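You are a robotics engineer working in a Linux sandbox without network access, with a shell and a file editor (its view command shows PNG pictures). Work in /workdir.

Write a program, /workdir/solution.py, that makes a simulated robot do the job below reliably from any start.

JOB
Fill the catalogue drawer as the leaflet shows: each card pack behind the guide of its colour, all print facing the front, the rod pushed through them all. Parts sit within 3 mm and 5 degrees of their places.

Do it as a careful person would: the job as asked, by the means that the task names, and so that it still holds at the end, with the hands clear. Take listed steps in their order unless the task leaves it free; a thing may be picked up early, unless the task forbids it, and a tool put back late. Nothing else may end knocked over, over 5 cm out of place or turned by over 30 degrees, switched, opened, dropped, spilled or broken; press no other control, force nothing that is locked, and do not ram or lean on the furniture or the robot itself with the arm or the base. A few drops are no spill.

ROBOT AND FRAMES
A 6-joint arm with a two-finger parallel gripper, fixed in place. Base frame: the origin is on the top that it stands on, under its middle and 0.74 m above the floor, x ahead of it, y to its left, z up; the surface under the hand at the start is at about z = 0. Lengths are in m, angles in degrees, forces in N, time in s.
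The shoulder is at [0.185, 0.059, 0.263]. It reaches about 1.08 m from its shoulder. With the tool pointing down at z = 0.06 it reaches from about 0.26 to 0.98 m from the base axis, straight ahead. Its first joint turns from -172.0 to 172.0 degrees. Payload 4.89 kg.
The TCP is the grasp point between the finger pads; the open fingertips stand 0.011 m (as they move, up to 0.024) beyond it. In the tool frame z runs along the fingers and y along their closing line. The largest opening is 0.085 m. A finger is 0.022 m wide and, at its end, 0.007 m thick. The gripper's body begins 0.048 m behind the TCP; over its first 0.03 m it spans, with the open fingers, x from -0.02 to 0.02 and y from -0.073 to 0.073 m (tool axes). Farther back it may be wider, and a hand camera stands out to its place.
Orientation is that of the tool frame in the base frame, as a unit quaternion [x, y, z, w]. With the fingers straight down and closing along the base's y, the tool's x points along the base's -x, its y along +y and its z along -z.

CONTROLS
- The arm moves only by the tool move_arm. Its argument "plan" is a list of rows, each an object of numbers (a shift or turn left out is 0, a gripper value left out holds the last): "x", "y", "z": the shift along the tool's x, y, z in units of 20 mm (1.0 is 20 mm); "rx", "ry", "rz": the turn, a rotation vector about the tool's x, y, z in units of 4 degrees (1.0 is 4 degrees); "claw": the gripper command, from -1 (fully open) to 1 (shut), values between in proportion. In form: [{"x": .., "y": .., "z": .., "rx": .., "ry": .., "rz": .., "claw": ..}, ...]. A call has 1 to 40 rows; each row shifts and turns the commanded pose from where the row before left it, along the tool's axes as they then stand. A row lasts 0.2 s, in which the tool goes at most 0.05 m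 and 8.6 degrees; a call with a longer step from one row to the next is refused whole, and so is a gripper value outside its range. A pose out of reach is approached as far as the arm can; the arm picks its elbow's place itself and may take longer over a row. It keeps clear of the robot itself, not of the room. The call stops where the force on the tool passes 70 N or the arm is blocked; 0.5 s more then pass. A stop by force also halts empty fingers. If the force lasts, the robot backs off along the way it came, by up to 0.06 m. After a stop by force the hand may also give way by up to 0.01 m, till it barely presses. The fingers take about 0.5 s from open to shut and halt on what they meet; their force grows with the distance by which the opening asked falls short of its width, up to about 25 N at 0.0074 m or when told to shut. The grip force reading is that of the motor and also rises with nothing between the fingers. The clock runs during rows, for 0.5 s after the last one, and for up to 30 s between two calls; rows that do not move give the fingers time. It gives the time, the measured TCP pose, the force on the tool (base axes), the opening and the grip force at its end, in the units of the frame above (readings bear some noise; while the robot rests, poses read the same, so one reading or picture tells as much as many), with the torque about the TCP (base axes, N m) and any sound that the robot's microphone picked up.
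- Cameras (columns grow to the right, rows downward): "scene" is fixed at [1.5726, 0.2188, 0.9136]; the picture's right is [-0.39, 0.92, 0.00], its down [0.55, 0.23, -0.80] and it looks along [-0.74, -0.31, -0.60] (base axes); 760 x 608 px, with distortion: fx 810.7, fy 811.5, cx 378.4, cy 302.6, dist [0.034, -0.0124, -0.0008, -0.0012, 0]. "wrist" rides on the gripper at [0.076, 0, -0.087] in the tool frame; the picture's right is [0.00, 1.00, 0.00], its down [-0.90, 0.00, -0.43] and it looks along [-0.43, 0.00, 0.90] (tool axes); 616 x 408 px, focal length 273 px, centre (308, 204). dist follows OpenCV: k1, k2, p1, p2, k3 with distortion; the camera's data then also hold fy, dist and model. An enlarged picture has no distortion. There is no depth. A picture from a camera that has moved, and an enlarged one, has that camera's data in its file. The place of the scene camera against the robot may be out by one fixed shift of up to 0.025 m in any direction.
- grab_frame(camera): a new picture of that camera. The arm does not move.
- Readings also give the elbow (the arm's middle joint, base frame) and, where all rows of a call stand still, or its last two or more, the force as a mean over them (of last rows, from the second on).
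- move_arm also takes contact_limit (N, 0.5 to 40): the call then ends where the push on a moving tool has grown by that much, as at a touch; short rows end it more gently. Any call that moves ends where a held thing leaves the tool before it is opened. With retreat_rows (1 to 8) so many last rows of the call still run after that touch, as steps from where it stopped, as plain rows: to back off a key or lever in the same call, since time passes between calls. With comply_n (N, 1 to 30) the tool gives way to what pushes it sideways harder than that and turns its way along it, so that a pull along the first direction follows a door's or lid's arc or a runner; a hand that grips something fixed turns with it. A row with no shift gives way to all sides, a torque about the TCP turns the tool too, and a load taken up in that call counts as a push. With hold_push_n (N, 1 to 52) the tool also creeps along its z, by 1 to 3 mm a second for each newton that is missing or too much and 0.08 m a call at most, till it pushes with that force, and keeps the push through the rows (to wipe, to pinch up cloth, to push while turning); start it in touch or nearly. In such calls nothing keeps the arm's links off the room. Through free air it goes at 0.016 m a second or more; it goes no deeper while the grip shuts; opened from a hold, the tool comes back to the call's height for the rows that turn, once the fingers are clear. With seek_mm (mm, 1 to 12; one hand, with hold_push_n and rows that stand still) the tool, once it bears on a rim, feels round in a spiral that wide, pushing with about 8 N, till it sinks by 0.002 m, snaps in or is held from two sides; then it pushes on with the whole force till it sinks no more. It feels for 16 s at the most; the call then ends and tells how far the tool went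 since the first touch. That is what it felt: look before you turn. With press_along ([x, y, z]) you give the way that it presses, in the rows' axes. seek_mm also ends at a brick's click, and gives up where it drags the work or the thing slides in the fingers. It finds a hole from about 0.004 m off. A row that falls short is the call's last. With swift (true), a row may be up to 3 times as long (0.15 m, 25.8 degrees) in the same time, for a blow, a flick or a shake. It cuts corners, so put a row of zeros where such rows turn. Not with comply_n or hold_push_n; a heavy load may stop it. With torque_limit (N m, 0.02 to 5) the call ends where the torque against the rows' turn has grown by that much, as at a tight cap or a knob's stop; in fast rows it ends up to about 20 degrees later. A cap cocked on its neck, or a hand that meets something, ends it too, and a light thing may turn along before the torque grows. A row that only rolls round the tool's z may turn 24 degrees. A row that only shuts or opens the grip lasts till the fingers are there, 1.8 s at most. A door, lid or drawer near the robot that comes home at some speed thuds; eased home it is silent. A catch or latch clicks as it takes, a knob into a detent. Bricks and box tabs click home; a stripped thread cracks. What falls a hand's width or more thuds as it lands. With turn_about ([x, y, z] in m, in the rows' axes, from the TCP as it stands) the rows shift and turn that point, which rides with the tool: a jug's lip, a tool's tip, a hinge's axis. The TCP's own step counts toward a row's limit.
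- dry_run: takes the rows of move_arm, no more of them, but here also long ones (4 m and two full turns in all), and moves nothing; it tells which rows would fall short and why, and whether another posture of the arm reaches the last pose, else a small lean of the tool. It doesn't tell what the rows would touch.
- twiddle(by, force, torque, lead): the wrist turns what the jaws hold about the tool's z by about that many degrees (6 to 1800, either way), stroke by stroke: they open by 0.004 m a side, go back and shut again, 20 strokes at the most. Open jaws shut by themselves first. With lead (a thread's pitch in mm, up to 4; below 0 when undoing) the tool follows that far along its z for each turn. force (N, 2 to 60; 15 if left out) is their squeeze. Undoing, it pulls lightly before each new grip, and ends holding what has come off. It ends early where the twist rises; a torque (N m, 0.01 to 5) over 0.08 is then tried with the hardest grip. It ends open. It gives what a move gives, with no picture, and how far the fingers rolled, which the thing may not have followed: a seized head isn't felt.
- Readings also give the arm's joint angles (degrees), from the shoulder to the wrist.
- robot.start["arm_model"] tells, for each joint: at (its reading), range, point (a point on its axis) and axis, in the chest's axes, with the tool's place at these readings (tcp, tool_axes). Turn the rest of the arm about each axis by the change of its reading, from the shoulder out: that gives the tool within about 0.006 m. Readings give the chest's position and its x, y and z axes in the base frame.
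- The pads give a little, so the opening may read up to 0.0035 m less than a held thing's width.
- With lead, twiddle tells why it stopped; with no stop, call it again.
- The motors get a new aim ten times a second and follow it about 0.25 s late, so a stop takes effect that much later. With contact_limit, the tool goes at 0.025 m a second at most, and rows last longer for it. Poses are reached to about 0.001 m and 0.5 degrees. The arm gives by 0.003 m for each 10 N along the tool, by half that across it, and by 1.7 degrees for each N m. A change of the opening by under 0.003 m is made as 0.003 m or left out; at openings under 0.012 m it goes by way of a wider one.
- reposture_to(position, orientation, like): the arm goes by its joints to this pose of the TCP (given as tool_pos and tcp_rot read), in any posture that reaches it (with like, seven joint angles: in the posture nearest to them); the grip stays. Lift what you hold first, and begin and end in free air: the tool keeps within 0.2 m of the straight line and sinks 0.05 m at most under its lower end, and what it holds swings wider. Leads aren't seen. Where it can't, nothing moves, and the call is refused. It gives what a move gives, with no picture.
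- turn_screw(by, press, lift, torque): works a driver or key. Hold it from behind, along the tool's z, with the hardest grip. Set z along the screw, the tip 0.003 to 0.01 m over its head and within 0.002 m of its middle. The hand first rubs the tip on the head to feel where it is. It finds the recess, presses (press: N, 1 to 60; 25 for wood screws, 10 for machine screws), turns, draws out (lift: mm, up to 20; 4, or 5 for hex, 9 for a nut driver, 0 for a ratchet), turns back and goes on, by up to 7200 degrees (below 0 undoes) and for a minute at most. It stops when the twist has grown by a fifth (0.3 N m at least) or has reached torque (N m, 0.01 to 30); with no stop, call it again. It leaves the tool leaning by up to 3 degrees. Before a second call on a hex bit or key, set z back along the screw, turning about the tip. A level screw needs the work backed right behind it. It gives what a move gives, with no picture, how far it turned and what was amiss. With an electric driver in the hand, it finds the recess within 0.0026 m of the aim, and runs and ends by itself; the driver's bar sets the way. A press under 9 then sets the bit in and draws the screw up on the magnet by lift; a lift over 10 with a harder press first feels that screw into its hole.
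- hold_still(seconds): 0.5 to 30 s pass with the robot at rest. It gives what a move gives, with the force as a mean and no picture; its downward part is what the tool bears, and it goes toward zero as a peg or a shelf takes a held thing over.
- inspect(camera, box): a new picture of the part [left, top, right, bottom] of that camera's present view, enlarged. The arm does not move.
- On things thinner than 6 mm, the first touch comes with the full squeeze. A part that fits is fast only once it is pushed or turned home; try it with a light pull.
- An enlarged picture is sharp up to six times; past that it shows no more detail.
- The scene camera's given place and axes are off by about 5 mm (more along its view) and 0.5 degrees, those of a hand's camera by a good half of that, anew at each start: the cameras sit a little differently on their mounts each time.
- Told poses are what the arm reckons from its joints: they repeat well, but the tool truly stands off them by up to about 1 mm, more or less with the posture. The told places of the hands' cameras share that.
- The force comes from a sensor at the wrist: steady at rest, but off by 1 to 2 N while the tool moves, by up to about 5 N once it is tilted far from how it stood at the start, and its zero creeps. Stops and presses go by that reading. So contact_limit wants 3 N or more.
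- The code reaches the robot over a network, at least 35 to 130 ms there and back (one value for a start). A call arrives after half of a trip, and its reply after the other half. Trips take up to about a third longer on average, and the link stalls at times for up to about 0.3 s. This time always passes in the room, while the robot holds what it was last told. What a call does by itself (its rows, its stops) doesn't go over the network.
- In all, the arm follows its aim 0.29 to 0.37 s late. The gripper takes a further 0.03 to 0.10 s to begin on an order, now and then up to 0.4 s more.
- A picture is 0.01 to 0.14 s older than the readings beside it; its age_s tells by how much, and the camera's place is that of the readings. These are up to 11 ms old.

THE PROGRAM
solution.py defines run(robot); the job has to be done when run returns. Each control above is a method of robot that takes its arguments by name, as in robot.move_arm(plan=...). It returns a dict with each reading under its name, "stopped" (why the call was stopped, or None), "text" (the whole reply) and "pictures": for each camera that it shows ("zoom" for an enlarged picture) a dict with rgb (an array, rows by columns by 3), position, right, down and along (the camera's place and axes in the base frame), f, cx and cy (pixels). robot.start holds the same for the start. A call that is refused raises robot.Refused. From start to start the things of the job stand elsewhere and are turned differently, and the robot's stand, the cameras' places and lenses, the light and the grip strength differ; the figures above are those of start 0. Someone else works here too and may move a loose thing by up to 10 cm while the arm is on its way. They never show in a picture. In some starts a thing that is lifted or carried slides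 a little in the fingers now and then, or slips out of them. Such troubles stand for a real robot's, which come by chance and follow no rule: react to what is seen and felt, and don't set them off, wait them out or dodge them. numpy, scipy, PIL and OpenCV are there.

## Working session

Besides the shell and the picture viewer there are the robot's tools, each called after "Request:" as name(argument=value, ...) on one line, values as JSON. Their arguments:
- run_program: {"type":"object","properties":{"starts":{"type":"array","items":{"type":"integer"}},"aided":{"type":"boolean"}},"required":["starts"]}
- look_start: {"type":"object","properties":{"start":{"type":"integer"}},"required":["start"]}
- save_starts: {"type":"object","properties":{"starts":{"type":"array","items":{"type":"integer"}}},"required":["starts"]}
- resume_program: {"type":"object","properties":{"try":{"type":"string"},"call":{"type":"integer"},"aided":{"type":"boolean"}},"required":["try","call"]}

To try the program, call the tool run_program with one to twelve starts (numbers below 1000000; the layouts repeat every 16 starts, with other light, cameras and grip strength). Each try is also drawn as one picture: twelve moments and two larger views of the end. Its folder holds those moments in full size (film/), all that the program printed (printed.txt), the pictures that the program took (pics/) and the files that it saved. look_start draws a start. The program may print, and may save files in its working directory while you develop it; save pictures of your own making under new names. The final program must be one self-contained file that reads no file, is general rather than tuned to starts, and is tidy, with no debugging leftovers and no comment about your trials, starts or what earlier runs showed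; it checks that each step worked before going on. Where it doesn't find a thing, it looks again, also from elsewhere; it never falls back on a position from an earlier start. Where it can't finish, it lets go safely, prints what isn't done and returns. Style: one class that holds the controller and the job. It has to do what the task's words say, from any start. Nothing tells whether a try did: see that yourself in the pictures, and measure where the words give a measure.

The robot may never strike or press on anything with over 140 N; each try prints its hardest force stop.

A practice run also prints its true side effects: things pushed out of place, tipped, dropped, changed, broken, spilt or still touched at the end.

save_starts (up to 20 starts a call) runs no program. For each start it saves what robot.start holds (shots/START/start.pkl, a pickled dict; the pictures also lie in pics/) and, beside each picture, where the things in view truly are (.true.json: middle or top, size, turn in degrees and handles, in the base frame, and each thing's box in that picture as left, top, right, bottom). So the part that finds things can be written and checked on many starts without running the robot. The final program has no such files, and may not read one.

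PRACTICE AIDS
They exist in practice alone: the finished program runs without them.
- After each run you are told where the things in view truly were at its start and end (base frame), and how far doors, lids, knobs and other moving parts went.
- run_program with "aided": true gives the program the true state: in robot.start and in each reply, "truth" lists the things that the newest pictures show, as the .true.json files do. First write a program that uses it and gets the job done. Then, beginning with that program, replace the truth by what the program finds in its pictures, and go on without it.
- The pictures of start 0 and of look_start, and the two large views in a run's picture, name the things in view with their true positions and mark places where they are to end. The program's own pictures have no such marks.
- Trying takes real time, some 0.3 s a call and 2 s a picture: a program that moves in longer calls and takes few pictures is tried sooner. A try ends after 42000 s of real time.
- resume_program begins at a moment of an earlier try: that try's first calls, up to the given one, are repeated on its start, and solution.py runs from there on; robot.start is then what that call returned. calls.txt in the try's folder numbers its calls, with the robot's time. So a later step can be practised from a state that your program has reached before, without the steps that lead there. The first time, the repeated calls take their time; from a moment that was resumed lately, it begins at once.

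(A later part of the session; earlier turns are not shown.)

```bash
cd /workdir; cat src/b.py
```

```text
    def search_fallen(self, views, name, middle, extent, cell):
        """The poses, at any tilt, in which a part best fills the room that shows its colour."""
        def rate(poses):
            within, around = (
                tuple(np.clip((apply_all(poses, points - centre) - low) / cell + 0.5, 0,
                              counts - 1).astype(int).T) for points in probes)
            return filled[within].mean(0) - least[around].mean(0)

        low = np.r_[np.subtract(middle, extent), -cell]
        counts = (np.r_[2 * np.array(extent), 0.15] / cell).astype(int)
        cells = low + cell * np.moveaxis(np.indices(counts), 0, -1)
        layers = self.colours_at(views, self.colour_maps(views, name, "white" in name), cells)
        least = np.nan_to_num(np.fmin.reduce(layers), nan=0.5)
        likely = np.nansum(layers, axis=0) > 1.3
        likely[likely] = self.room(cells[likely], [name]) > -0.001
        if "white" in name:
            likely &= box_distance(apply(inv(self.leaflet @ PAGE), cells), LEAFLET_BOXES) > 0.015
        if not likely.any():
            return []
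        for view, layer in zip(views, layers):
            layer[likely] = np.where(self.hidden(view, cells[likely], {}), np.nan, layer[likely])
        filled = likely * (np.nansum(layers, axis=0) / (np.isfinite(layers).sum(0) + 0.2)) ** 2
        filled[:, :, -1] = 0
        probes, centre = hems(name), SHAPES[name].boxes[0].mean(0)
        seeds = self.random.choice(cells.reshape(-1, 3), 12000, p=unit(filled.ravel() + 1e-6) ** 2)
        poses = frames(np.c_[seeds, Rotation.random(12000, self.random).as_rotvec(degrees=True)])
        # Half of the first guesses point along the line to another coloured place.
        poses[::2, :3, 0] = unit(seeds[1::2] - seeds[::2] + 1e-3 * poses[::2, :3, 0])
        poses[:, :3, 1] = unit(np.cross(poses[:, :3, 2], poses[:, :3, 0]))
        poses[:, :3, 2] = np.cross(poses[:, :3, 0], poses[:, :3, 1])
        poses = poses[np.argsort(-rate(poses))[:150]]
        for size in np.geomspace(1, 0.1, 20):
            steps = self.random.normal(size=(150, 20, 6)) * size * np.repeat([0.01, 14], 3)
            steps[:, 0] = 0
            tried = poses[:, None] @ frames(steps.reshape(-1, 6)).reshape(150, 20, 4, 4)
            scores = rate(tried.reshape(-1, 4, 4)).reshape(150, 20)
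            poses = tried[np.arange(150), scores.argmax(1)]
        scores, found = scores.max(1), []
        while scores.max() > 0.15 and len(found) < 5:
            best = poses[scores.argmax()]
            found.append(best @ frame(*-centre))
            apart = abs(inv(best) @ poses) - np.eye(4)
            scores[(norm(apart, axis=(1, 2)) < 0.3) & (norm(apart[:, :, 3], axis=1) < 0.012)] = 0
        return found

    def ink(self, view, name, pose):
        """How dark the print is on the side of a pack or guide that faces -y; NaN if unseen."""
        if name in PACKS:
            across, heights = np.arange(-0.04, 0.04, 5e-4), np.arange(0.03, 0.068, 5e-4)
        else:
            across = TAB[name.split()[0]] + np.arange(-0.016, 0.016, 3e-4)
            heights = np.arange(0.081, 0.092, 3e-4)
        depth = SHAPES[name].bounds[0, 1]
        points = apply(pose, [(x, depth, z) for z in heights for x in across])
        pixels = project(view, apply(inv(self.eye(view)), points))
        shown = in_picture(view, pixels, 1) & ~self.hidden(view, points, {name: pose})
        if shown.mean() < 0.7 or unit(points[0] - self.eye(view)[:3, 3]) @ pose[:3, 1] < 0.22:
            return np.nan
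        face = sample(view.rgb.max(2), pixels.reshape(len(heights), -1, 2))
        paper = cv2.morphologyEx(face, cv2.MORPH_CLOSE, np.ones((1, 13)))
        return np.percentile((1 - face / paper).ravel()[shown], 95)

    # ------------------------------------------------------------------------------- finding

    def look_at(self, points, offset, turns=range(0, 360, 15)):
        """Picture the points with the wrist camera, from about that offset to their middle."""
        def cost(pose):
            camera = pose @ self.camera_in_tool
            shown = in_picture(lens, project(lens, apply(inv(camera), probes)), 10)
            shown &= ~behind(probes, camera[:3, 3], [(pose, hand_boxes(self.opening))])
            return 4 * norm(camera[:3, 3] - eye) - shown.mean() + 0.004 * len(sweep(self.aim, pose))

        eye, lens, mount = points.mean(0) + offset, self.lenses["wrist"], self.camera_in_tool[:3, 3]
        probes = np.r_[points, (points + points.mean(0)) / 2]
        for x, y in np.outer([0, 0.06, 0.12, 0.2], unit(self.middle - eye[:2])):
            poses = [self.within_reach(frame(*eye + [x, y, z], rz=turn) @ DOWN @ frame(*-mount))
                     for turn in turns for z in (0, 0.06, 0.15)]
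            poses = [pose for pose, gap in zip(poses, self.clearance(np.array(poses)))
                     if gap > 0.02 and reachable(pose)]
            if poses:
                self.travel(min(poses, key=cost), exactly=False)
                return self.close_view("wrist", points, 0.025)
        raise RuntimeError("there is no place to look from")

    def survey(self):
        """Wide views of the whole work area, taken from slightly other places each time."""
        self.rise(SURVEY_HEIGHT, 0.045)
        if not self.held:
            self.grip(0.085)
        views = []
        for x, y, turn in SURVEY_STOPS:
            place = self.middle + [x, y] + self.random.uniform(-0.02, 0.02, 2)
            pose = frame(*place, SURVEY_HEIGHT, rz=turn) @ DOWN
            self.travel(self.within_reach(pose), exactly=False)
            views.append(self.wide_view())
        return views + [self.close_view("scene", np.array([[*self.middle, 0.05]]), 1)]

    def learn_grey(self, views):
        """Take the table's colour as the camera's grey."""
        table = np.r_[self.middle, 0] + self.random.uniform(-1, 1, (3000, 3)) * [0.4, 0.2, 0]
        colours = []
        for view in views:
            pixels = project(view, apply(inv(self.eye(view)), table))
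            colours.extend(sample(view.rgb, pixels[in_picture(view, pixels, 0)][None])[0])
        colours = np.array(colours)
        lit = colours[colours.sum(1) > 0.6 * np.median(colours.sum(1))]
        self.grey[views[0].camera] = np.median(lit, axis=0)

    def spot(self, views, names):
        """Place things roughly by their colours in wide views; forget those that don't show."""
        for name in names:
            pose, score = self.search(views, name, self.middle, WORK_AREA)
            if name == "leaflet":
                if score < 0.3:
                    raise RuntimeError("the leaflet isn't to be seen")
                self.leaflet = pose
                self.table = frame(*pose[:2, 3], rz=90 * round(heading(pose) / 90))
            elif score > 0.4:
                self.poses[name] = pose
            else:
                self.poses.pop(name, None)

    def calibrate(self, views, guesses, spread, play):
        """Find how a camera sits on its mount, by the drawer's edges."""
        camera, results = views[0].camera, []
        for guess in guesses:
            self.mounts[camera] = np.eye(4)
            fit = self.measure(views, "drawer", guess, spread, [play] * 3 + [0.4] * 3)
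            results.append((*fit, self.mounts[camera]))
        self.poses["drawer"], match, self.mounts[camera] = max(results, key=lambda fit: fit[1])
        if match < GOOD_MATCH:
            raise RuntimeError(f"the {camera} camera doesn't show the drawer clearly")

    def get_bearings(self):
        """Find the things on the table and calibrate both cameras."""
        overview = self.survey()
        self.learn_grey(overview[:-1])
        self.learn_grey(overview[-1:])
        self.spot(overview[:-1], ["drawer"])
        if "drawer" not in self.poses:
            raise RuntimeError("the drawer isn't to be seen")
        guess = self.poses["drawer"]
        views = [self.look_at(self.outline("drawer"), (x, y, 0.26), range(turn - 20, turn + 21, 10))
                 for x, y, turn in ((0.09, 0.09, 90), (-0.11, 0.09, 175), (-0.11, -0.08, 185),
                                    (0.06, -0.09, 255))]
        guesses = [*guess @ DRAWER_SHIFTS, *guess @ frame(x=-0.008, rz=180) @ DRAWER_SHIFTS]
        self.calibrate(views, guesses, ON_TABLE, 0.003)
        view = self.close_view("scene", self.outline("drawer"), 0.05)
        self.calibrate([view], 3 * [self.poses["drawer"]], np.zeros(6), 0.016)
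        self.frontward = self.poses["drawer"][:3, 0]
        self.spot(overview, ["leaflet", "stand", "cradle", *PACKS])

    def look_from_sides(self, pose, bounds, height, slant=0.45):
        """Views of a box from above both of its long sides, the nearer one first."""
        aside = slant * height * pose[:3, 1] * np.sign(pose[:3, 1] @ (self.aim - pose)[:3, 3])
        return [self.look_at(apply(pose, corners(bounds)), offset + [0, 0, height])
                for offset in (aside, -aside)]

    def facing(self, views, name, pose):
        """The pose or its half turn, whichever has the print toward -y."""
        front, back = (np.fmax.reduce([self.ink(view, name, side) for view in views])
                       for side in (pose, pose @ ABOUT))
        if np.isnan(front) and np.isnan(back):
            raise RuntimeError(f"neither face of the {name} is to be seen")
        front, back = np.nan_to_num([front, back], nan=FAINT)
        return pose if front > back else pose @ ABOUT

    def refit(self, views, name, spread, *guesses, least=GOOD_MATCH, trust=1.04):
        """Measure a thing from each guess, and keep the best pose if it is a good fit.

        The fit that stays close by the first guess counts trust times as much as the others.
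        """
        nearby, match = self.measure(views, name, guesses[0], spread, hunts=0)
        fits = [(nearby, trust * match)]
        fits += [self.measure(views, name, guess, spread) for guess in guesses]
        if max(match for _, match in fits) < 0.75:
            fits += [self.measure(views, name, guess, 2 * spread) for guess in guesses]
        pose, match = max(fits, key=lambda fit: fit[1])
        if match > least:
            self.poses.update(self.with_riders(name, pose))
        return match > least

    def confirm(self, views, name, spread, *guesses, **options):
        """Like refit, but a fit that has jumped sideways, as onto a neighbour, doesn't count."""
        return (self.refit(views, name, spread, *guesses, **options)
                and abs(between(guesses[0], self.poses[name])[1]) < 0.006)

    def find(self, name):
        """The pose of the drawer, stand or cradle; if it is lost, the table is searched again."""
        if name not in self.poses:
            riders = {"drawer": self.seated, "stand": set(GUIDES) - set(self.seated)}.get(name, ())
            self.poses = {key: pose for key, pose in self.poses.items() if key not in riders}
            self.spot(self.survey(), [name])
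        if name not in self.poses:
            raise RuntimeError(f"the {name} isn't to be seen")
        return self.poses[name]

    def locate_drawer(self):
        guess = level(self.find("drawer"))
        if guess[:3, 0] @ self.frontward < 0:
            guess = guess @ frame(x=-0.008) @ ABOUT
        self.poses.update(self.with_riders("drawer", guess))
        views = self.look_from_sides(guess, SHAPES["drawer"].bounds, 0.26)
        if not self.refit(views, "drawer", 1.5 * ON_TABLE, *guess @ DRAWER_SHIFTS):
            self.lose("drawer")
        return views

    def locate_pack(self, name):
        views = self.look_from_sides(self.poses[name], SHAPES[name].bounds, 0.23)
        if not self.refit(views, name, ON_TABLE, level(self.poses[name])):
            self.lose(name)
        self.poses[name] = self.facing(views, name, self.poses[name])

    def sort_guides(self, views):
        """Tell by colour which slot of the stand each waiting guide is in; give those found.

        The white one may look grey in the shade, so only its edges can tell that it is missing.
        """
        names = [name for name in GUIDES if name not in self.seated]
        slots = level(self.poses["stand"]) @ np.array(SLOTS)
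        band = [(x, 0, z) for x in np.linspace(-0.06, 0.06, 13) for z in (0.06, 0.066, 0.072)]
        scores = np.array([self.coloured(views, self.colour_maps(views, name),
                                         apply_all(slots, band)).mean(1) for name in names])
        for row, slot in zip(*linear_sum_assignment(-scores)):
            self.poses[names[row]] = slots[slot]
            if scores[row, slot] < 0.1 and "white" not in names[row]:
                del self.poses[names[row]]
        return [name for name in names if name in self.poses]

    def locate_guides(self):
        filled = SHAPES["stand"].bounds + [[0, 0, 0], [0, 0, 0.08]]
        views = self.look_from_sides(self.find("stand"), filled, 0.28)
        self.sort_guides(views)
        if not self.refit(views, "stand", 1.5 * ON_TABLE, level(self.poses["stand"])):
            self.lose("stand")
        for name in self.sort_guides(views):
            if not self.confirm(views, name, IN_SLOT, self.poses[name], self.poses[name] @ ABOUT):
                del self.poses[name]

    def locate_guide(self, name):
        """A guide with its tab in the middle shows only by its label which way it faces."""
        pose = self.poses[name]
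        if TAB[name.split()[0]] == 0:
            tab = SHAPES[name].boxes[1]
            views = self.look_from_sides(pose, tab, 0.17, 0.7)
            views.append(self.close_view("scene", apply(pose, corners(tab))))
            if not self.confirm(views, name, IN_SLOT, pose):
                self.lose(name)
            self.poses[name] = self.facing(views, name, self.poses[name])

    def locate_rod(self):
        """Measure the rod, wherever it is; tell whether it lay in its cradle."""
        if "rod" in self.poses:
            self.last_seen["rod"] = self.poses.pop("rod")
        cradle = level(self.find("cradle"))
        views = self.look_from_sides(cradle, boxes_mm((-150, 150, -20, 20, 0, 30))[0], 0.22)
        if not self.refit(views, "cradle", ON_TABLE, cradle):
            self.lose("cradle")
        in_cradle = self.refit(views, "rod", IN_SLOT, *level(self.poses["cradle"]) @ ROD_IN_CRADLE,
                               least=0.68)
        if not in_cradle:
            self.locate_fallen("rod")
        return in_cradle
```

```bash
cd /workdir; sed -n 305,585p src/a.py
```

```text
                options.append((0.5 + 4 * abs(x), edge @ pinch(x, -0.013, tilt, turn)))
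        if box_distance(np.array([x, 0, height + 0.016]), shape.boxes) > 0.014:
            depths = (0.018, 0.01) if name in PACKS else (0.007, 0.0036, 0.0028, 0.002)
            for side, depth, tilt in itertools.product((-90, 90), depths, (0, -20, 20)):
                grasp = frame(z=height / 2, rx=side) @ pinch(x, face - depth, tilt, turn)
                options.append((4 * abs(x) + 0.1 * depths.index(depth) + abs(tilt) / 50,
                                grasp @ frame(z=FINGERTIP - fingertip(height))))
    return options


def drawn_back(pose, distance):
    """The tool's pose that far off a grip: as steeply up as the fingers' pads can slide."""
    way = pose[2, :3] * [1, 0, 1] - [0, 0, 0.1]
    return pose @ frame(*distance * unit(way))


def upright(pose):
    """The tool's pose well above the table, tipped the shortest way till it points down."""
    tip = unit(np.cross(pose[:3, 2], [0, 0, -1])) * np.degrees(np.arccos(min(-pose[2, 2], 1)))
    return frame(*pose[:2, 3], max(pose[2, 3], 0.2), *tip) @ frame(*-pose[:3, 3]) @ pose


def by_edges(grasp):
    return abs(grasp[2, 1]) > 0.7


def width_at(name, grasp):
    """How wide a thing is where the fingers hold it."""
    if by_edges(grasp):
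        return SHAPES[name].boxes[0, 1, 2]
    on_knob = name == "rod" and apply(grasp, (0, 0, FINGERTIP))[0] > ROD_COLLAR
    return KNOB_WIDTH if on_knob else THICKNESS[name]


def posture(poses):
    """For tool poses: four joint angles, the arm's bends, and spheres round forearm and wrist."""
    along, across = poses[:, :3, 2], poses[:, :3, 0]
    wrist = poses[:, :3, 3] - WRIST_TO_TCP * along - SHOULDER
    camera = apply_all(poses, HAND_SPHERES[4:5, :3])[:, 0] - SHOULDER
    radius = np.maximum(norm(wrist[:, :2], axis=1), WRIST_SIDE)
    first = np.arctan2(wrist[:, 1], wrist[:, 0]) - np.arcsin(WRIST_SIDE / radius)
    side = np.c_[-np.sin(first), np.cos(first), 0 * first]
    back = unit(np.cross(side, along))
    forearm_end = wrist + WRIST_AHEAD * back - WRIST_SIDE * side
    cosine = ((forearm_end ** 2).sum(1) - UPPER_ARM ** 2 - FOREARM ** 2) / (2 * UPPER_ARM * FOREARM)
    last = np.arctan2((np.cross(back, across) * along).sum(1), (back * across).sum(1))
    bend = np.arccos(np.clip(cosine, -1, 1))
    lift = np.arctan2(FOREARM * np.sin(bend), UPPER_ARM + FOREARM * np.cos(bend))[:, None]
    elbow = UPPER_ARM * Rotation.from_rotvec(-lift * side).apply(unit(forearm_end))
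    forearm, beside = elbow - forearm_end, UPPER_ARM_SIDE * side
    spheres = np.stack([forearm / 2, forearm / 4, -0.01 * side, 0.06 * side, WRIST_SIDE * side], 1)
    bends = np.stack([0 * side, beside, elbow + beside, elbow, forearm_end,
                      forearm_end + WRIST_SIDE * side, wrist], 1)
    return SimpleNamespace(first=np.degrees(first), elbow=np.degrees(bend), last=np.degrees(last),
                           camera_gap=norm(np.cross(camera, side), axis=1),
                           post_gap=norm((SHOULDER + elbow)[:, :2] - POST, axis=1),
                           sideways=np.degrees(np.arcsin(0.999 * (along * side).sum(1))),
                           spheres=SHOULDER + forearm_end[:, None] + spheres,
                           bends=SHOULDER + bends)


def behind_arm(points, eye, tool, margin=0.0):
    """Which points the arm's links, taken as chains of spheres, hide from the eye."""
    bends, rays = posture(tool[None]).bends[0] - eye, points - eye
    centres = np.linspace(bends[:-1], bends[1:], 12).reshape(-1, 3)
    along, squares = rays @ centres.T, (rays ** 2).sum(1, keepdims=True)
    nearest = np.clip(along / squares, 0, 1)
    apart = (centres ** 2).sum(1) - 2 * nearest * along + nearest ** 2 * squares
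    return (apart < np.tile(LINK_RADII + margin, 12) ** 2).any(1)


def overreach(poses):
    """By how many degrees in all the poses pass the joints' limits."""
    joints = posture(np.array(poses))
    return np.maximum([-105.7 - joints.first, 17 - joints.elbow, joints.elbow - 157.5,
                       abs(joints.sideways) - 58, abs(joints.last) - 171,
                       25 - 200 * joints.camera_gap, 200 * (POST_ROOM - joints.post_gap)], 0).sum()


def reachable(*poses):
    return overreach(poses) == 0


def sweep(start, goal, pace=0.045):
    """Poses along a straight line, turning the way that keeps the last joint in its range."""
    joints = posture(np.array([start, goal]))
    spin = np.diff(joints.first - joints.last)[0]
    rest = between(frame(rz=spin) @ start, goal)[3:]
    shift = goal[:3, 3] - start[:3, 3]
    turn_pace = min(8.0, 400 * pace)
    count = int(np.ceil(max(norm(shift) / pace, (abs(spin) + norm(rest)) / turn_pace, 0.5)))
    share = np.arange(1, count + 1)[:, None] / count
    poses = frames(share * [0, 0, 0, 0, 0, spin]) @ start @ frames(share * np.r_[0, 0, 0, rest])
    poses[:, :3, 3] = start[:3, 3] + share * shift
    return poses


# ---------------------------------------------------------------------------------- pictures


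def project(view, points):
    """Pixels of points that are given in the camera's axes."""
    return points[..., :2] / np.maximum(points[..., 2:], 1e-3) * view.focal + view.centre


def in_picture(view, pixels, margin):
    return ((pixels > margin) & (pixels < view.size - 1 - margin)).all(-1)


def sample(image, pixels):
    return cv2.remap(image, pixels.astype(np.float32), None, cv2.INTER_LINEAR,
                     borderMode=cv2.BORDER_REPLICATE)


def scan_edges(view, to_camera, starts, ends, span):
    """Look for edges on a line across each piece of a model's edge, span to either side.

    Gives the steps along that line in pixels, the clarity (0 to 1) and exact place of the edge at
    each step, and how many pixels the piece moves with each number of its pose and the camera's.
    """
    local = apply(to_camera, starts)
    pixels = project(view, local)
    tangents = unit(project(view, apply(to_camera, ends)) - pixels)
    normals = tangents @ [[0, 1], [-1, 0]]
    scale = view.focal / np.maximum(local[:, 2], 0.02)
    count = np.ceil(2 * max(span * scale.mean(), 2)) + 2
    steps = 0.5 * np.arange(-count, count + 1)
    line = pixels[:, None] + steps[:, None] * normals[:, None]
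    profile = sum(sample(view.image, line + d * tangents[:, None]) for d in (-1.5, 0, 1.5)) / 3
    contrast = norm(profile[:, 2:] - profile[:, :-2], axis=2)
    before, peak, after = contrast[:, :-2], contrast[:, 1:-1], contrast[:, 2:]
    fine = np.clip(0.25 * (before - after) / np.minimum(before - 2 * peak + after, -1e-6), -1, 1)
    plane = np.c_[normals, -(normals * (pixels - view.centre)).sum(1) / view.focal]
    own = plane @ to_camera[:3, :3]
    slopes = np.c_[own, np.radians(np.cross(starts, own)),
                   -plane, np.radians(np.cross(plane, local))] * scale[:, None]
    clarity = ((peak >= after) & (peak > before)) * np.clip(peak / 6 - 0.5, 0, 1)
    return SimpleNamespace(steps=steps[2:-2], places=steps[2:-2] + fine, scale=scale.mean(),
                           clarity=clarity, slopes=slopes, pieces=np.arange(len(starts)))


def importance(scans, free):
    """Each piece's share in fixing the pose: a short end may count as much as a long side."""
    slopes = [scan.slopes * free / scan.scale / 0.001 for scan in scans]
    every = np.concatenate(slopes)
    doubt = inv(every.T @ every / len(every) + 0.3 * np.eye(12))
    shares = [(part @ doubt * part).sum(1) + 0.5 for part in slopes]
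    return [part / sum(map(np.sum, shares)) for part in shares]


def settle(scans, free, total):
    """A robust least-squares step onto the nearest edges, and the share that lie on one."""
    normal, pull, match = np.eye(12), -total, 0.0
    for scan, share in zip(scans, importance(scans, free)):
        best = scan.pieces, (scan.clarity / (1 + (2 * scan.places / scan.steps[0]) ** 2)).argmax(1)
        offsets, clarity = scan.places[best], scan.clarity[best]
        noise = np.hypot(0.4, 0.00015 * scan.scale)
        match += share @ (clarity * np.exp(-0.5 * (offsets / (noise + 0.0005 * scan.scale)) ** 2))
        weights = clarity / (1 + (offsets / noise / 2) ** 2) ** 2 * min(1, 40 / len(offsets))
        slopes = scan.slopes * free / noise
        normal = normal + slopes.T @ (weights[:, None] * slopes)
        pull = pull + slopes.T @ (weights * offsets / noise)
    return np.linalg.solve(normal, pull), match


def balanced(rgb, grey):
    """The picture in units of the grey, with overexposed white kept white."""
    colours, glare = rgb / grey, np.clip((rgb - 225) / 20, 0, 1)
    return colours + glare * (1.05 * colours.max(2, keepdims=True) - colours)


def colour_map(view, grey, name, shade):
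    """How well each pixel has a thing's colour (0 to 1); NaN on the robot's dark parts.

    A pixel that is only too dark gets the value of shade.
    """
    hue, saturation, value = cv2.split(cv2.cvtColor(balanced(view.rgb, grey), cv2.COLOR_RGB2HSV))
    middle, tolerance, least, most, dark, bright = COLOURS[name]
    margin = np.minimum.reduce([(tolerance - abs((hue - middle + 180) % 360 - 180)) / 6,
                                (saturation - least) / 0.08, (most - saturation) / 0.08,
                                np.maximum((value - dark) / (bright - dark), shade) - 0.5])
    if name == "leaflet":
        margin = cv2.morphologyEx(margin, cv2.MORPH_CLOSE, np.ones((65, 65)))
    if name == "rod":
        margin = cv2.dilate(margin, np.ones((7, 7)))
    return np.where((value < 0.55) & (saturation < 0.25), np.nan, np.clip(margin + 0.5, 0, 1))


class DrawerJob:
    """The arm's controller, what it knows of the table, and the steps of the job."""

    def __init__(self, robot):
        self.robot = robot
        self.random = np.random.default_rng(0)
        self.held = None
        self.grasp = None
        self.in_hand = None
        self.taken_from = None
        self.pace = 0.045
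        self.read(robot.start)
        self.aim = self.tool
        self.mounts = {"wrist": np.eye(4), "scene": np.eye(4)}
        self.lenses = {name: self.as_view(name, robot.start["pictures"][name])
                       for name in self.mounts}
        self.camera_in_tool = inv(self.tool) @ self.lenses["wrist"].told
        scene = self.lenses["scene"].told
        self.middle = scene[:2, 3] + scene[:2, 2] * (0.05 - scene[2, 3]) / scene[2, 2]
        self.grey = {}
        self.poses = {}
        self.leaflet = None
        self.table = None
        self.seated = []
        self.frontward = None
        self.drawer_turned = 0
        self.last_seen = {}
        self.threaded = 0.0

    # ------------------------------------------------------------------------------- motion

    def read(self, reply):
        self.tool = np.eye(4)
        self.tool[:3, :3] = Rotation.from_quat(reply["tcp_rot"]).as_matrix()
        self.tool[:3, 3] = reply["tool_pos"]
        self.opening = reply["gripper_width"]
        self.force = np.array(reply["wrist_force"])
        self.stopped = reply.get("stopped")
        if self.held:
            self.poses[self.held] = self.tool @ self.in_hand
            width = width_at(self.held, inv(self.in_hand))
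            if self.opening < max(0.4 * width, width - 0.007):
                name, self.held = self.held, None
                self.lose(name, "slipped out of the fingers")

    def lose(self, name, how="isn't where it was"):
        """Forget where a thing is, so that it is searched for, and break off the step."""
        if name in self.poses:
            self.last_seen[name] = self.poses.pop(name)
        raise RuntimeError(f"the {name} {how}")

    def follow(self, path, **options):
        """Run through the poses; tell whether the arm got to the end without a stop."""
        for begin in range(0, len(path), 39):
            poses = np.array([self.aim, *path[begin:begin + 39]])
            rows = [between(a, b) / [0.02, 0.02, 0.02, 4, 4, 4] for a, b in zip(poses, poses[1:])]
            plan = [dict(zip(("x", "y", "z", "rx", "ry", "rz"), map(float, row))) for row in rows]
            reply = self.robot.move_arm(plan=plan + [{"x": 0.0}], **options)
            self.read(reply)
            self.aim = poses[-1]
            miss = between(self.aim, self.tool)
            if self.stopped or norm(miss[:3]) > 0.008 or norm(miss[3:]) > 3:
                line = np.concatenate([sweep(a, b, 0.0005) for a, b in zip(poses, poses[1:])])
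                apart = line - self.tool
                off = norm(apart[:, :3, 3], axis=1) + norm(apart, axis=(1, 2)) / 20
                self.aim = line[off.argmin()] if off.min() < 0.0025 else self.tool
                return False
            # The commanded pose isn't told: let its estimate drift toward the readings.
            if norm(self.force) < 5:
                self.aim = self.aim @ frame(*0.1 * miss)
        return True

    def move(self, goal, pace=0.045, **options):
        return self.follow(sweep(self.aim, goal, pace), **options)

    def feel(self, legs, limit=4):
        """Go through (pose, pace) legs, ending at a touch; tell whether nothing was touched."""
        starts = [self.aim] + [pose for pose, _ in legs]
        path = np.concatenate([sweep(a, b, pace) for a, (b, pace) in zip(starts, legs)])
        return self.follow(path, contact_limit=limit)

    def grip(self, opening):
        self.read(self.robot.move_arm(plan=[{"claw": float(np.clip(1 - opening / 0.0425, -1, 1))}]))

    def obstacles(self, ignore=()):
        found = [(np.eye(4), ROBOT_BOXES)]
        if self.leaflet is not None:
            found += [(self.leaflet @ PAGE, LEAFLET_BOXES), (self.table, WALL_BOXES)]
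            found += [(self.table, SHAPES["table"].boxes)] * ("table" not in ignore)
        return found + [(pose, SHAPES[name].boxes[:6]) for name, pose in self.poses.items()
                        if name != self.held and name not in ignore]

    def room(self, points, ignore=()):
```

```bash
cd /workdir; cat src/c.py src/d.py
```

```text
    # ------------------------------------------------------------------------------ handling

    def release_height(self, name, grasp):
        """How far over its seat a part is when the fingertips come down to the guide behind it."""
        if name not in PACKS[1:]:
            return 0.0
        tips = apply(grasp, [(-0.011, 0, FINGERTIP), (0.011, 0, FINGERTIP)])
        return BOARD_HEIGHT + 0.0018 - tips[:, 2].min()

    def fits_drawer(self, name, grasp):
        """Whether a part that is held like this can be set into its seat."""
        seat = self.poses["drawer"] @ SEATS[name] @ grasp
        lowest, opening = self.release_height(name, grasp), THICKNESS[name] + 0.004
        poses = np.array([raised(seat, lowest + z) for z in (0, 0.01, 0.11)])
        return (grasp[2, 2] < -0.8 and reachable(*poses)
                and self.clearance(poses, [name], opening, bare=True).min() > 0.0008)

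    def can_take(self, name, grasp):
        poses = np.array([drawn_back(self.poses[name] @ grasp, d) for d in (0, 0.01, 0.02)])
        opening = width_at(name, grasp) + FINGER_ROOM
        return reachable(*poses) and self.clearance(poses, [name], opening).min() > 0.002

    def choose_grasp(self, name):
        """A grasp that takes a part from where it is straight into its seat, or None."""
        if name in PACKS:
            places = [(20 * abs(x), x, PACK_HEIGHT - 0.012) for x in np.linspace(-0.05, 0.05, 41)]
        else:
            places = [(cost, TAB[name.split()[0]], TAB_HEIGHT - depth)
                      for cost, depth in enumerate((0.016, 0.013, 0.01))]
        options = [(cost + abs(tilt) / 15, pinch(x, z, tilt, turn))
                   for cost, x, z in places for tilt in range(-35, 36, 5) for turn in (0, 180)]
        return next((grasp for _, grasp in sorted(options, key=lambda option: option[0])
                     if self.can_take(name, grasp) and self.fits_drawer(name, grasp)), None)

    def hover(self, name, grasp):
        self.grip(width_at(name, grasp) + FINGER_ROOM)
        self.travel(self.within_reach(drawn_back(self.poses[name] @ grasp, 0.04)))

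    def close_on(self, name, grasp):
        goal, width = self.poses[name] @ grasp, width_at(name, grasp)
        if not self.feel([(drawn_back(goal, 0.02), 0.01), (goal, 0.005)]):
            self.lose(name, "is in the fingers' way")
        if by_edges(grasp) or name == "rod" and apply(grasp, (0, 0, FINGERTIP))[2] > -0.003:
            # Feel for what the part lies on; wide open fingers reach deeper as they close.
            self.grip(width + 0.003)
            self.feel([(goal @ frame(z=0.004), 0.0005)], 3)
            self.move(drawn_back(self.aim, 0.0012 * by_edges(grasp)))
            self.grip(width - 0.009)
        else:
            self.grip(0)
        if not max(width - 0.004, 0.0015) < self.opening < width + 0.002:
            self.grip(self.opening + 0.01)
            self.lose(name, "isn't between the fingers")
        self.held, self.grasp, self.taken_from = name, grasp, self.poses[name]
        self.in_hand = inv(self.aim) @ self.taken_from

    def pick(self, name, grasp, spread):
        """Look once more from close by, then close the fingers on the thing."""
        self.hover(name, grasp)
        view = self.close_view("wrist" if self.aim[2, 2] < -0.3 else "scene", self.outline(name))
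        least = 0.5 if name == "rod" else GOOD_MATCH
        if not self.confirm([view], name, spread, self.poses[name], least=least, trust=1.2):
            self.lose(name)
        self.close_on(name, grasp)

    def lift(self, height):
        start = self.aim[2, 3]
        if not (self.rise(start + min(height, 0.025), 0.008) and self.rise(start + height)):
            raise RuntimeError("the hand is held back")

    def release(self, room=0.004):
        self.held = None
        self.grip(self.opening + room)
        self.move(drawn_back(self.aim, 0.025), 0.008)
        self.rise(0.2)

    def set_down(self, place):
        goal = place @ inv(self.in_hand)
        self.travel(raised(goal, 0.05))
        self.feel([(raised(goal, 0.008), 0.005), (raised(goal, -0.002), 0.001)])
        self.release(FINGER_ROOM)

    def carry(self, name, grasp, place):
        self.hover(name, grasp)
        self.close_on(name, grasp)
        self.lift(0.06)
        self.set_down(place)

    def free_place(self):
        """The held thing's pose, shifted down to a spot on the table that has room and reach."""
        def merit(shift):
            room = self.room(outline + shift, ["table"]).min()
            return min(room, 0.1) - overreach([frame(*shift) @ self.tool])

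        outline = self.outline(self.held)
        spots = self.middle + self.random.uniform(-1, 1, (200, 2)) * [0.35, 0.2]
        shifts = np.c_[spots - outline[:, :2].mean(0), np.full(200, -outline[:, 2].min())]
        return frame(*max(shifts, key=merit)) @ self.poses[self.held]

    def put_back(self):
        """Set the held thing down where it was taken from or, failing that, on a free spot."""
        try:
            self.set_down(self.taken_from)
        except RuntimeError:
            if self.held:
                self.set_down(self.free_place())

    # --------------------------------------------------------------------- packs and guides

    def over_seat(self, height, forward=0.0, aside=0.0, turn=0.0):
        """The tool pose that puts the held part that far above, ahead of and beside its seat."""
        seat = self.poses["drawer"] @ SEATS[self.held]
        return seat @ frame(aside, -forward, height, rz=turn) @ inv(self.in_hand)

    def off_seat(self, name):
        return between(self.poses["drawer"] @ SEATS[name], self.poses[name])

    def foot_ends(self):
        """Where both ends of the held part's lower edge are, from the middle of its seat."""
        return apply(frame(*self.off_seat(self.held)), [(-0.065, 0, 0), (0.065, 0, 0)])

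    def check_drawer(self, views):
        """Make sure that the drawer is still in its place, unless the arm hides most of it."""
        pose = level(self.poses["drawer"])
        shown = sum(len(self.visible_edges(view, "drawer", pose)[0]) for view in views)
        if shown > 120 and not self.refit(views, "drawer", ON_TABLE / 2, pose):
            self.lose("drawer")

    def check_hold(self, drawer_too=True):
        """Measure how the held thing sits in the fingers, and where the drawer is."""
        part, drawer = self.outline(self.held), self.outline("drawer")
        views = [self.close_view("scene", np.r_[part, drawer]), self.close_view("wrist", part)]
        if drawer_too:
            self.check_drawer([views[0], self.close_view("wrist", drawer)])
        guesses = [self.tool @ frame(z=0.015, rx=roll) @ frame(z=-0.015) @ self.in_hand
                   for roll in ([0, -3, 3] if self.held in PACKS else [0])]
        if not self.refit(views, self.held, IN_FINGERS, *guesses):
            raise RuntimeError(f"the {self.held} doesn't sit in the fingers as it should")
        self.in_hand = inv(self.tool) @ self.poses[self.held]

    def lower_pack(self):
        """Pass in front of the last guide's tab, then go down between the drawer's walls."""
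        rim, end = RIM - FLOOR, self.release_height(self.held, inv(self.in_hand))
        self.feel([(self.over_seat(0.104, 0.003), 0.008), (self.over_seat(0.07, 0.003), 0.005),
                   (self.over_seat(rim + 0.004), 0.005), (self.over_seat(rim - 0.003), 0.002),
                   (self.over_seat(end + 0.001), 0.004)])
        if self.foot_ends()[:, 2].max() > end + 0.004:
            raise RuntimeError(f"the {self.held} met something on its way down")
        aside, behind_seat, _ = self.foot_ends().mean(0)
        if np.hypot(aside, behind_seat) > 0.0006:
            self.feel([(self.over_seat(end + 0.001, behind_seat, -aside), 0.001)])

    def enter_grooves(self, aside):
        """Ease the guide past the rim with a wiggle that dies away; tell whether it is in."""
        rim, beats = RIM - FLOOR, np.arange(39)
        heights = np.interp(beats, [0, 30, 38], [rim + 0.0015, rim - 0.002, rim - 0.005])
        fading = np.minimum((38 - beats) / 8, 1)
        swings = np.sin(np.outer(beats, [1.1, 0.5, 0.75])) * fading[:, None]
        wiggle = swings * [0.0023, 0.001, 0.7] + [0, aside, 0]
        self.feel([(self.over_seat(rim + 0.003), 0.002)])
        self.follow([self.over_seat(z, *rest) for z, rest in zip(heights, wiggle)], contact_limit=9)
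        self.check_hold(drawer_too=False)
        return self.foot_ends()[:, 2].max() < rim - 0.001

    def lower_guide(self):
        above = RIM - FLOOR + 0.006
        if not self.feel([(self.over_seat(0.09, 0.001), 0.008), (self.over_seat(above), 0.005)]):
            raise RuntimeError(f"the {self.held} met something on its way down")
        # The end that is farther from the fingers jams when it rubs, so keep off its side.
        aside = 0.012 * inv(self.in_hand)[0, 3]
        for _ in range(5):
            self.check_hold()
            if self.enter_grooves(aside):
                for more in np.sign(aside) * np.array([0, 0.0008, -0.0008]):
                    legs = (self.foot_ends()[:, 2].mean(), 0.001), (0.006, 0.003), (0.0005, 0.002)
                    self.feel([(self.over_seat(z, 0, aside + more), pace) for z, pace in legs], 7)
                    if self.foot_ends()[:, 2].max() < 0.005:
                        return
            self.move(raised(self.aim, above - self.foot_ends()[:, 2].min()), 0.005)
        raise RuntimeError(f"the {self.held} doesn't go into its grooves")

    def in_seat(self, name, tolerance=0.003):
        seat, middle = self.poses["drawer"] @ SEATS[name], frame(*SHAPES[name].bounds.mean(0))
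        off = between(seat @ middle, self.poses[name] @ middle)
        off[2] = max(off[2], 0)
        return norm(off[:3]) < tolerance and norm(off[3:]) < 5

    def sits_right(self, views, name, tolerance=0.003):
        return (self.refit(views, name, IN_SEAT, self.poses["drawer"] @ SEATS[name])
                and self.in_seat(name, tolerance))

    def locate_part(self, name):
        if name in GUIDES and name not in self.poses:
            self.locate_guides()
        if name in self.last_seen or name not in self.poses:
            self.locate_fallen(name)
        elif name in PACKS:
            self.locate_pack(name)
        else:
            self.locate_guide(name)

    def take_part(self, name):
        for _ in range(5):
            self.last_seen[name] = self.poses[name]
            grasp = self.choose_grasp(name)
            if grasp is not None:
                self.pick(name, grasp, ON_TABLE / 2 if name in PACKS else IN_SLOT)
                return self.lift(CARRY_HEIGHT + FLOOR)
            grasps = self.possible_grasps(name)
            if grasps:
                self.lay_at_edge(name, grasps)
            else:
                self.drag_clear(name)
        raise RuntimeError(f"there is no way to grip the {name}")

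    def seat_part(self, name):
        self.travel(self.over_seat(CARRY_HEIGHT))
        self.check_hold()
        if name in PACKS:
            self.lower_pack()
        else:
            self.lower_guide()
        self.release()
        # A pack has some play between its guides till the rod has centred it.
        tolerance = 0.0045 if name in PACKS else 0.003
        views = [self.close_view(camera, self.outline("drawer")) for camera in ("wrist", "scene")]
        if not (self.sits_right(views, name, tolerance)
                or self.sits_right(views + self.locate_drawer(), name, tolerance)):
            self.lose(name, "doesn't sit in its place")

    def file_part(self, name):
        if "drawer" not in self.poses:
            self.locate_drawer()
        if self.held and not self.fits_drawer(name, self.grasp):
            self.put_back()
        if not self.held:
            self.locate_part(name)
            if not self.in_seat(name):
                self.take_part(name)
        if self.held:
            self.seat_part(name)
        self.seated.append(name)

    # ------------------------------------------------------------------------- fallen parts

    def right_way_up(self, views, name, poses):
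        """For each pose, how well the guide's tab or the pack's hole shows where it would be."""
        if name in GUIDES:
            tabs = apply_all(poses, self.random.uniform(*SHAPES[name].boxes[1], (60, 3)))
            return self.coloured(views, self.colour_maps(views, name), tabs).mean(1)
        discs = [[[(r * np.cos(a), y, HOLE_HEIGHT - FLOOR + r * np.sin(a)) for a in range(12)]
                  for r in (0.002, 0.007)] for y in SHAPES[name].bounds[:, 1]]
        light = self.colours_at(views, [view.rgb.max(2) + 1 for view in views],
                                np.array([apply(pose, discs) for pose in poses]))
        hole, paper = np.moveaxis(np.percentile(light, 75, axis=-1), -1, 0)
        slant = unit(apply_all(inv(poses), [self.eye(view)[:3, 3] for view in views]))[..., 1].T
        weights = np.maximum(slant[..., None] * [-1, 1], 0) ** 2
        return np.average(np.nan_to_num(1 - hole / paper), axis=(0, 2), weights=weights)

    def fit_fallen(self, views, name, guesses):
        """Measure a part that may lie any way round; tell whether it was there."""
        if name == "rod":
            guesses = [unrolled(guess) @ frame(x, rz=turn)
                       for guess in guesses[:3] for x in (0, -0.02, 0.02) for turn in (0, 180)]
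            return self.refit(views, name, FALLEN, *guesses)
        guesses = [pose for guess in guesses for pose in half_turns(name, guess)]
        if not self.refit(views, name, FALLEN, *guesses, least=0.7):
            return False
        poses, matches = zip(*[self.measure(views, name, pose, IN_SEAT)
                               for pose in half_turns(name, self.poses[name])])
        poses = np.array(poses)
        scores = matches + self.right_way_up(views, name, poses) + 0.1 * poses[:, 2, 2]
        pose = poses[scores.argmax()]
        one_sided = name in GUIDES and TAB[name.split()[0]]
        self.poses[name] = pose if one_sided else self.facing(views, name, pose)
        return True

    def look_round(self, place, reach, height):
        """Views from three sides and from the scene camera of what is within reach of a place."""
        points = place + reach * np.r_[np.eye(2, 3), -np.eye(2, 3)]
        views = [self.look_at(points, height * apply(frame(rz=way), (0.52, 0, 1)))
                 for way in self.random.uniform(0, 60) + np.array([0, 120, 240])]
        return views + [self.close_view("scene", points)]

    def guess_poses(self, views, name, middle, extent, cell):
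        """Likely poses of a part; a pack that still stands is best told by its top."""
        guesses = self.search_fallen(views, name, middle, extent, cell)
        if name in PACKS:
            standing, score = self.search(views, name, middle, extent)
            if score > 0.55:
                guesses.insert(0, standing)
        return guesses

    def locate_fallen(self, name):
        """Search for a part where it was last seen or, if that was done, on the whole table."""
        self.grip(0.085)
        seen = self.poses.pop(name, self.last_seen.pop(name, None))
        if seen is not None:
            middle, extent = seen[:2, 3], (0.27, 0.27)
            views = self.look_round(np.r_[middle, 0.04], 0.2, 0.3)
        else:
            views, middle, extent = self.survey(), self.middle, WORK_AREA
        places = [apply(guess, SHAPES[name].boxes[0].mean(0))
                  for guess in self.guess_poses(views, name, middle, extent, 0.008)]
        reach = SHAPES[name].bounds[1, 0] + 0.01
        while places:
            views = self.look_round(places[0], reach, 0.22)
            guesses = self.guess_poses(views, name, places[0][:2], [reach + 0.035] * 2, 0.004)
            if guesses and self.fit_fallen(views, name, guesses):
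                return
            places = [place for place in places if norm(place - places[0]) > 0.08]
        raise RuntimeError(f"the {name} isn't to be seen")

    def locate_table_edge(self):
        """Measure the table's free edge, where it passes the middle of the work area."""
        along = apply(inv(self.table), [*self.middle, 0])[0]
        stretch = apply(self.table, [(along + x, TABLE_EDGE + y, 0)
                                     for x in (-0.15, 0.15) for y in (-0.06, 0.06)])
        views = [self.look_at(stretch, y * self.table[:3, 1] + [0, 0, 0.28]) for y in (0.15, 0.03)]
        pose, match = max((self.measure(views, "table", self.table @ frame(y=y), ALONG_WALL)
                           for y in np.linspace(-0.06, 0.06, 7)), key=lambda fit: fit[1])
        if match < 0.75:
            raise RuntimeError("the table's edge isn't to be seen")
        self.table = pose

    def possible_grasps(self, name):
        """The grasps that can take a part from where it lies, the safest first."""
        pose = self.poses[name]
        ranked = sorted(spare_grasps(name), key=lambda option: option[0] + (pose @ option[1])[2, 2])
        return [grasp for _, grasp in ranked
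                if (pose @ grasp)[2, 2] < -0.45 and self.can_take(name, grasp)]

    def drag_clear(self, name):
        """Press on a part that can't be gripped, and draw it to where there is room and reach."""
        def merit(shift):
            above = frame(*edges.mean(0) + shift) @ DOWN
            return sum(min(self.room(edges + share * shift, ["table", name]).min(), 0.03)
                       for share in (0.2, 0.6, 1)) - norm(self.within_reach(above) - above)

        shape, pose = SHAPES[name], self.poses[name]
        edges = apply(pose, shape.starts[:, :3])
        shift = max((distance * frame(rz=heading(pose) + way)[:3, 0]
                     for way in range(0, 360, 15) for distance in (0.055, 0.025)), key=merit)
        points = apply(pose, self.random.uniform(*shape.boxes[0], (150, 3)))
        costs = norm(points - points.mean(0), axis=1) - self.random.uniform(1, 3.5) * points[:, 2]
        for point, tilt, turn in itertools.product(points[costs.argsort()], (0, -18, 18, -35, 35),
                                                   range(0, 360, 45)):
            touch = frame(*point, rz=heading(self.aim) + turn) @ pinch(0, 0, tilt)
            path = np.array([raised(touch, 0.05), touch, frame(*shift) @ touch])
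            if reachable(*path) and self.clearance(path, ["table", name], 0).min() > 0.005:
                self.grip(0)
                self.travel(path[0])
                self.feel([(raised(touch, 0.025), 0.005), (raised(touch, -0.003), 0.001)])
                self.move(frame(*shift) @ self.aim, 0.002, hold_push_n=5,
                          press_along=(-touch[2, :3]).tolist())
                self.lift(0.06)
                break
        self.locate_fallen(name)

    def way_to_edge(self, name, grasps):
        """One of the grasps, and where it can lay the part flat, jutting over the table's edge."""
        lying, along = self.poses[name], apply(inv(self.table), [*self.middle, 0])[0]
        try:
            for turn, x, roll in itertools.product((0, 90, -90, 180), (0, -0.06, -0.15), (0, 180)):
                pose = frame(rz=turn) @ frame(rx=90) @ frame(rz=roll)
                box = apply(pose, corners(SHAPES[name].bounds))
                shift = [along + x, TABLE_EDGE - OVERHANG, 0] - box.min(0)
                place = self.poses[name] = self.table @ frame(*shift) @ pose
                edges = apply(place, SHAPES[name].starts[:, :3])
                if self.room(edges, ["table", name]).min() < 0.02:
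                    continue
                above = inv(place) @ raised(place, 0.006)
                grasp = next((each for each in grasps if self.can_take(name, above @ each)), None)
                if grasp is not None and (turn or self.choose_grasp(name) is not None):
                    return grasp, place
            raise RuntimeError(f"there is no place to lay the {name} down")
        finally:
            self.poses[name] = lying

    def lay_at_edge(self, name, grasps):
        """Move a fallen part to the table's edge, where the fingers can get at both its faces."""
        self.locate_table_edge()
        grasp, place = self.way_to_edge(name, grasps)
        self.carry(name, grasp, place)
        views = self.look_round(apply(place, SHAPES[name].bounds.mean(0)), 0.075, 0.22)
        if not self.fit_fallen(views, name, [place]):
            self.lose(name)
```

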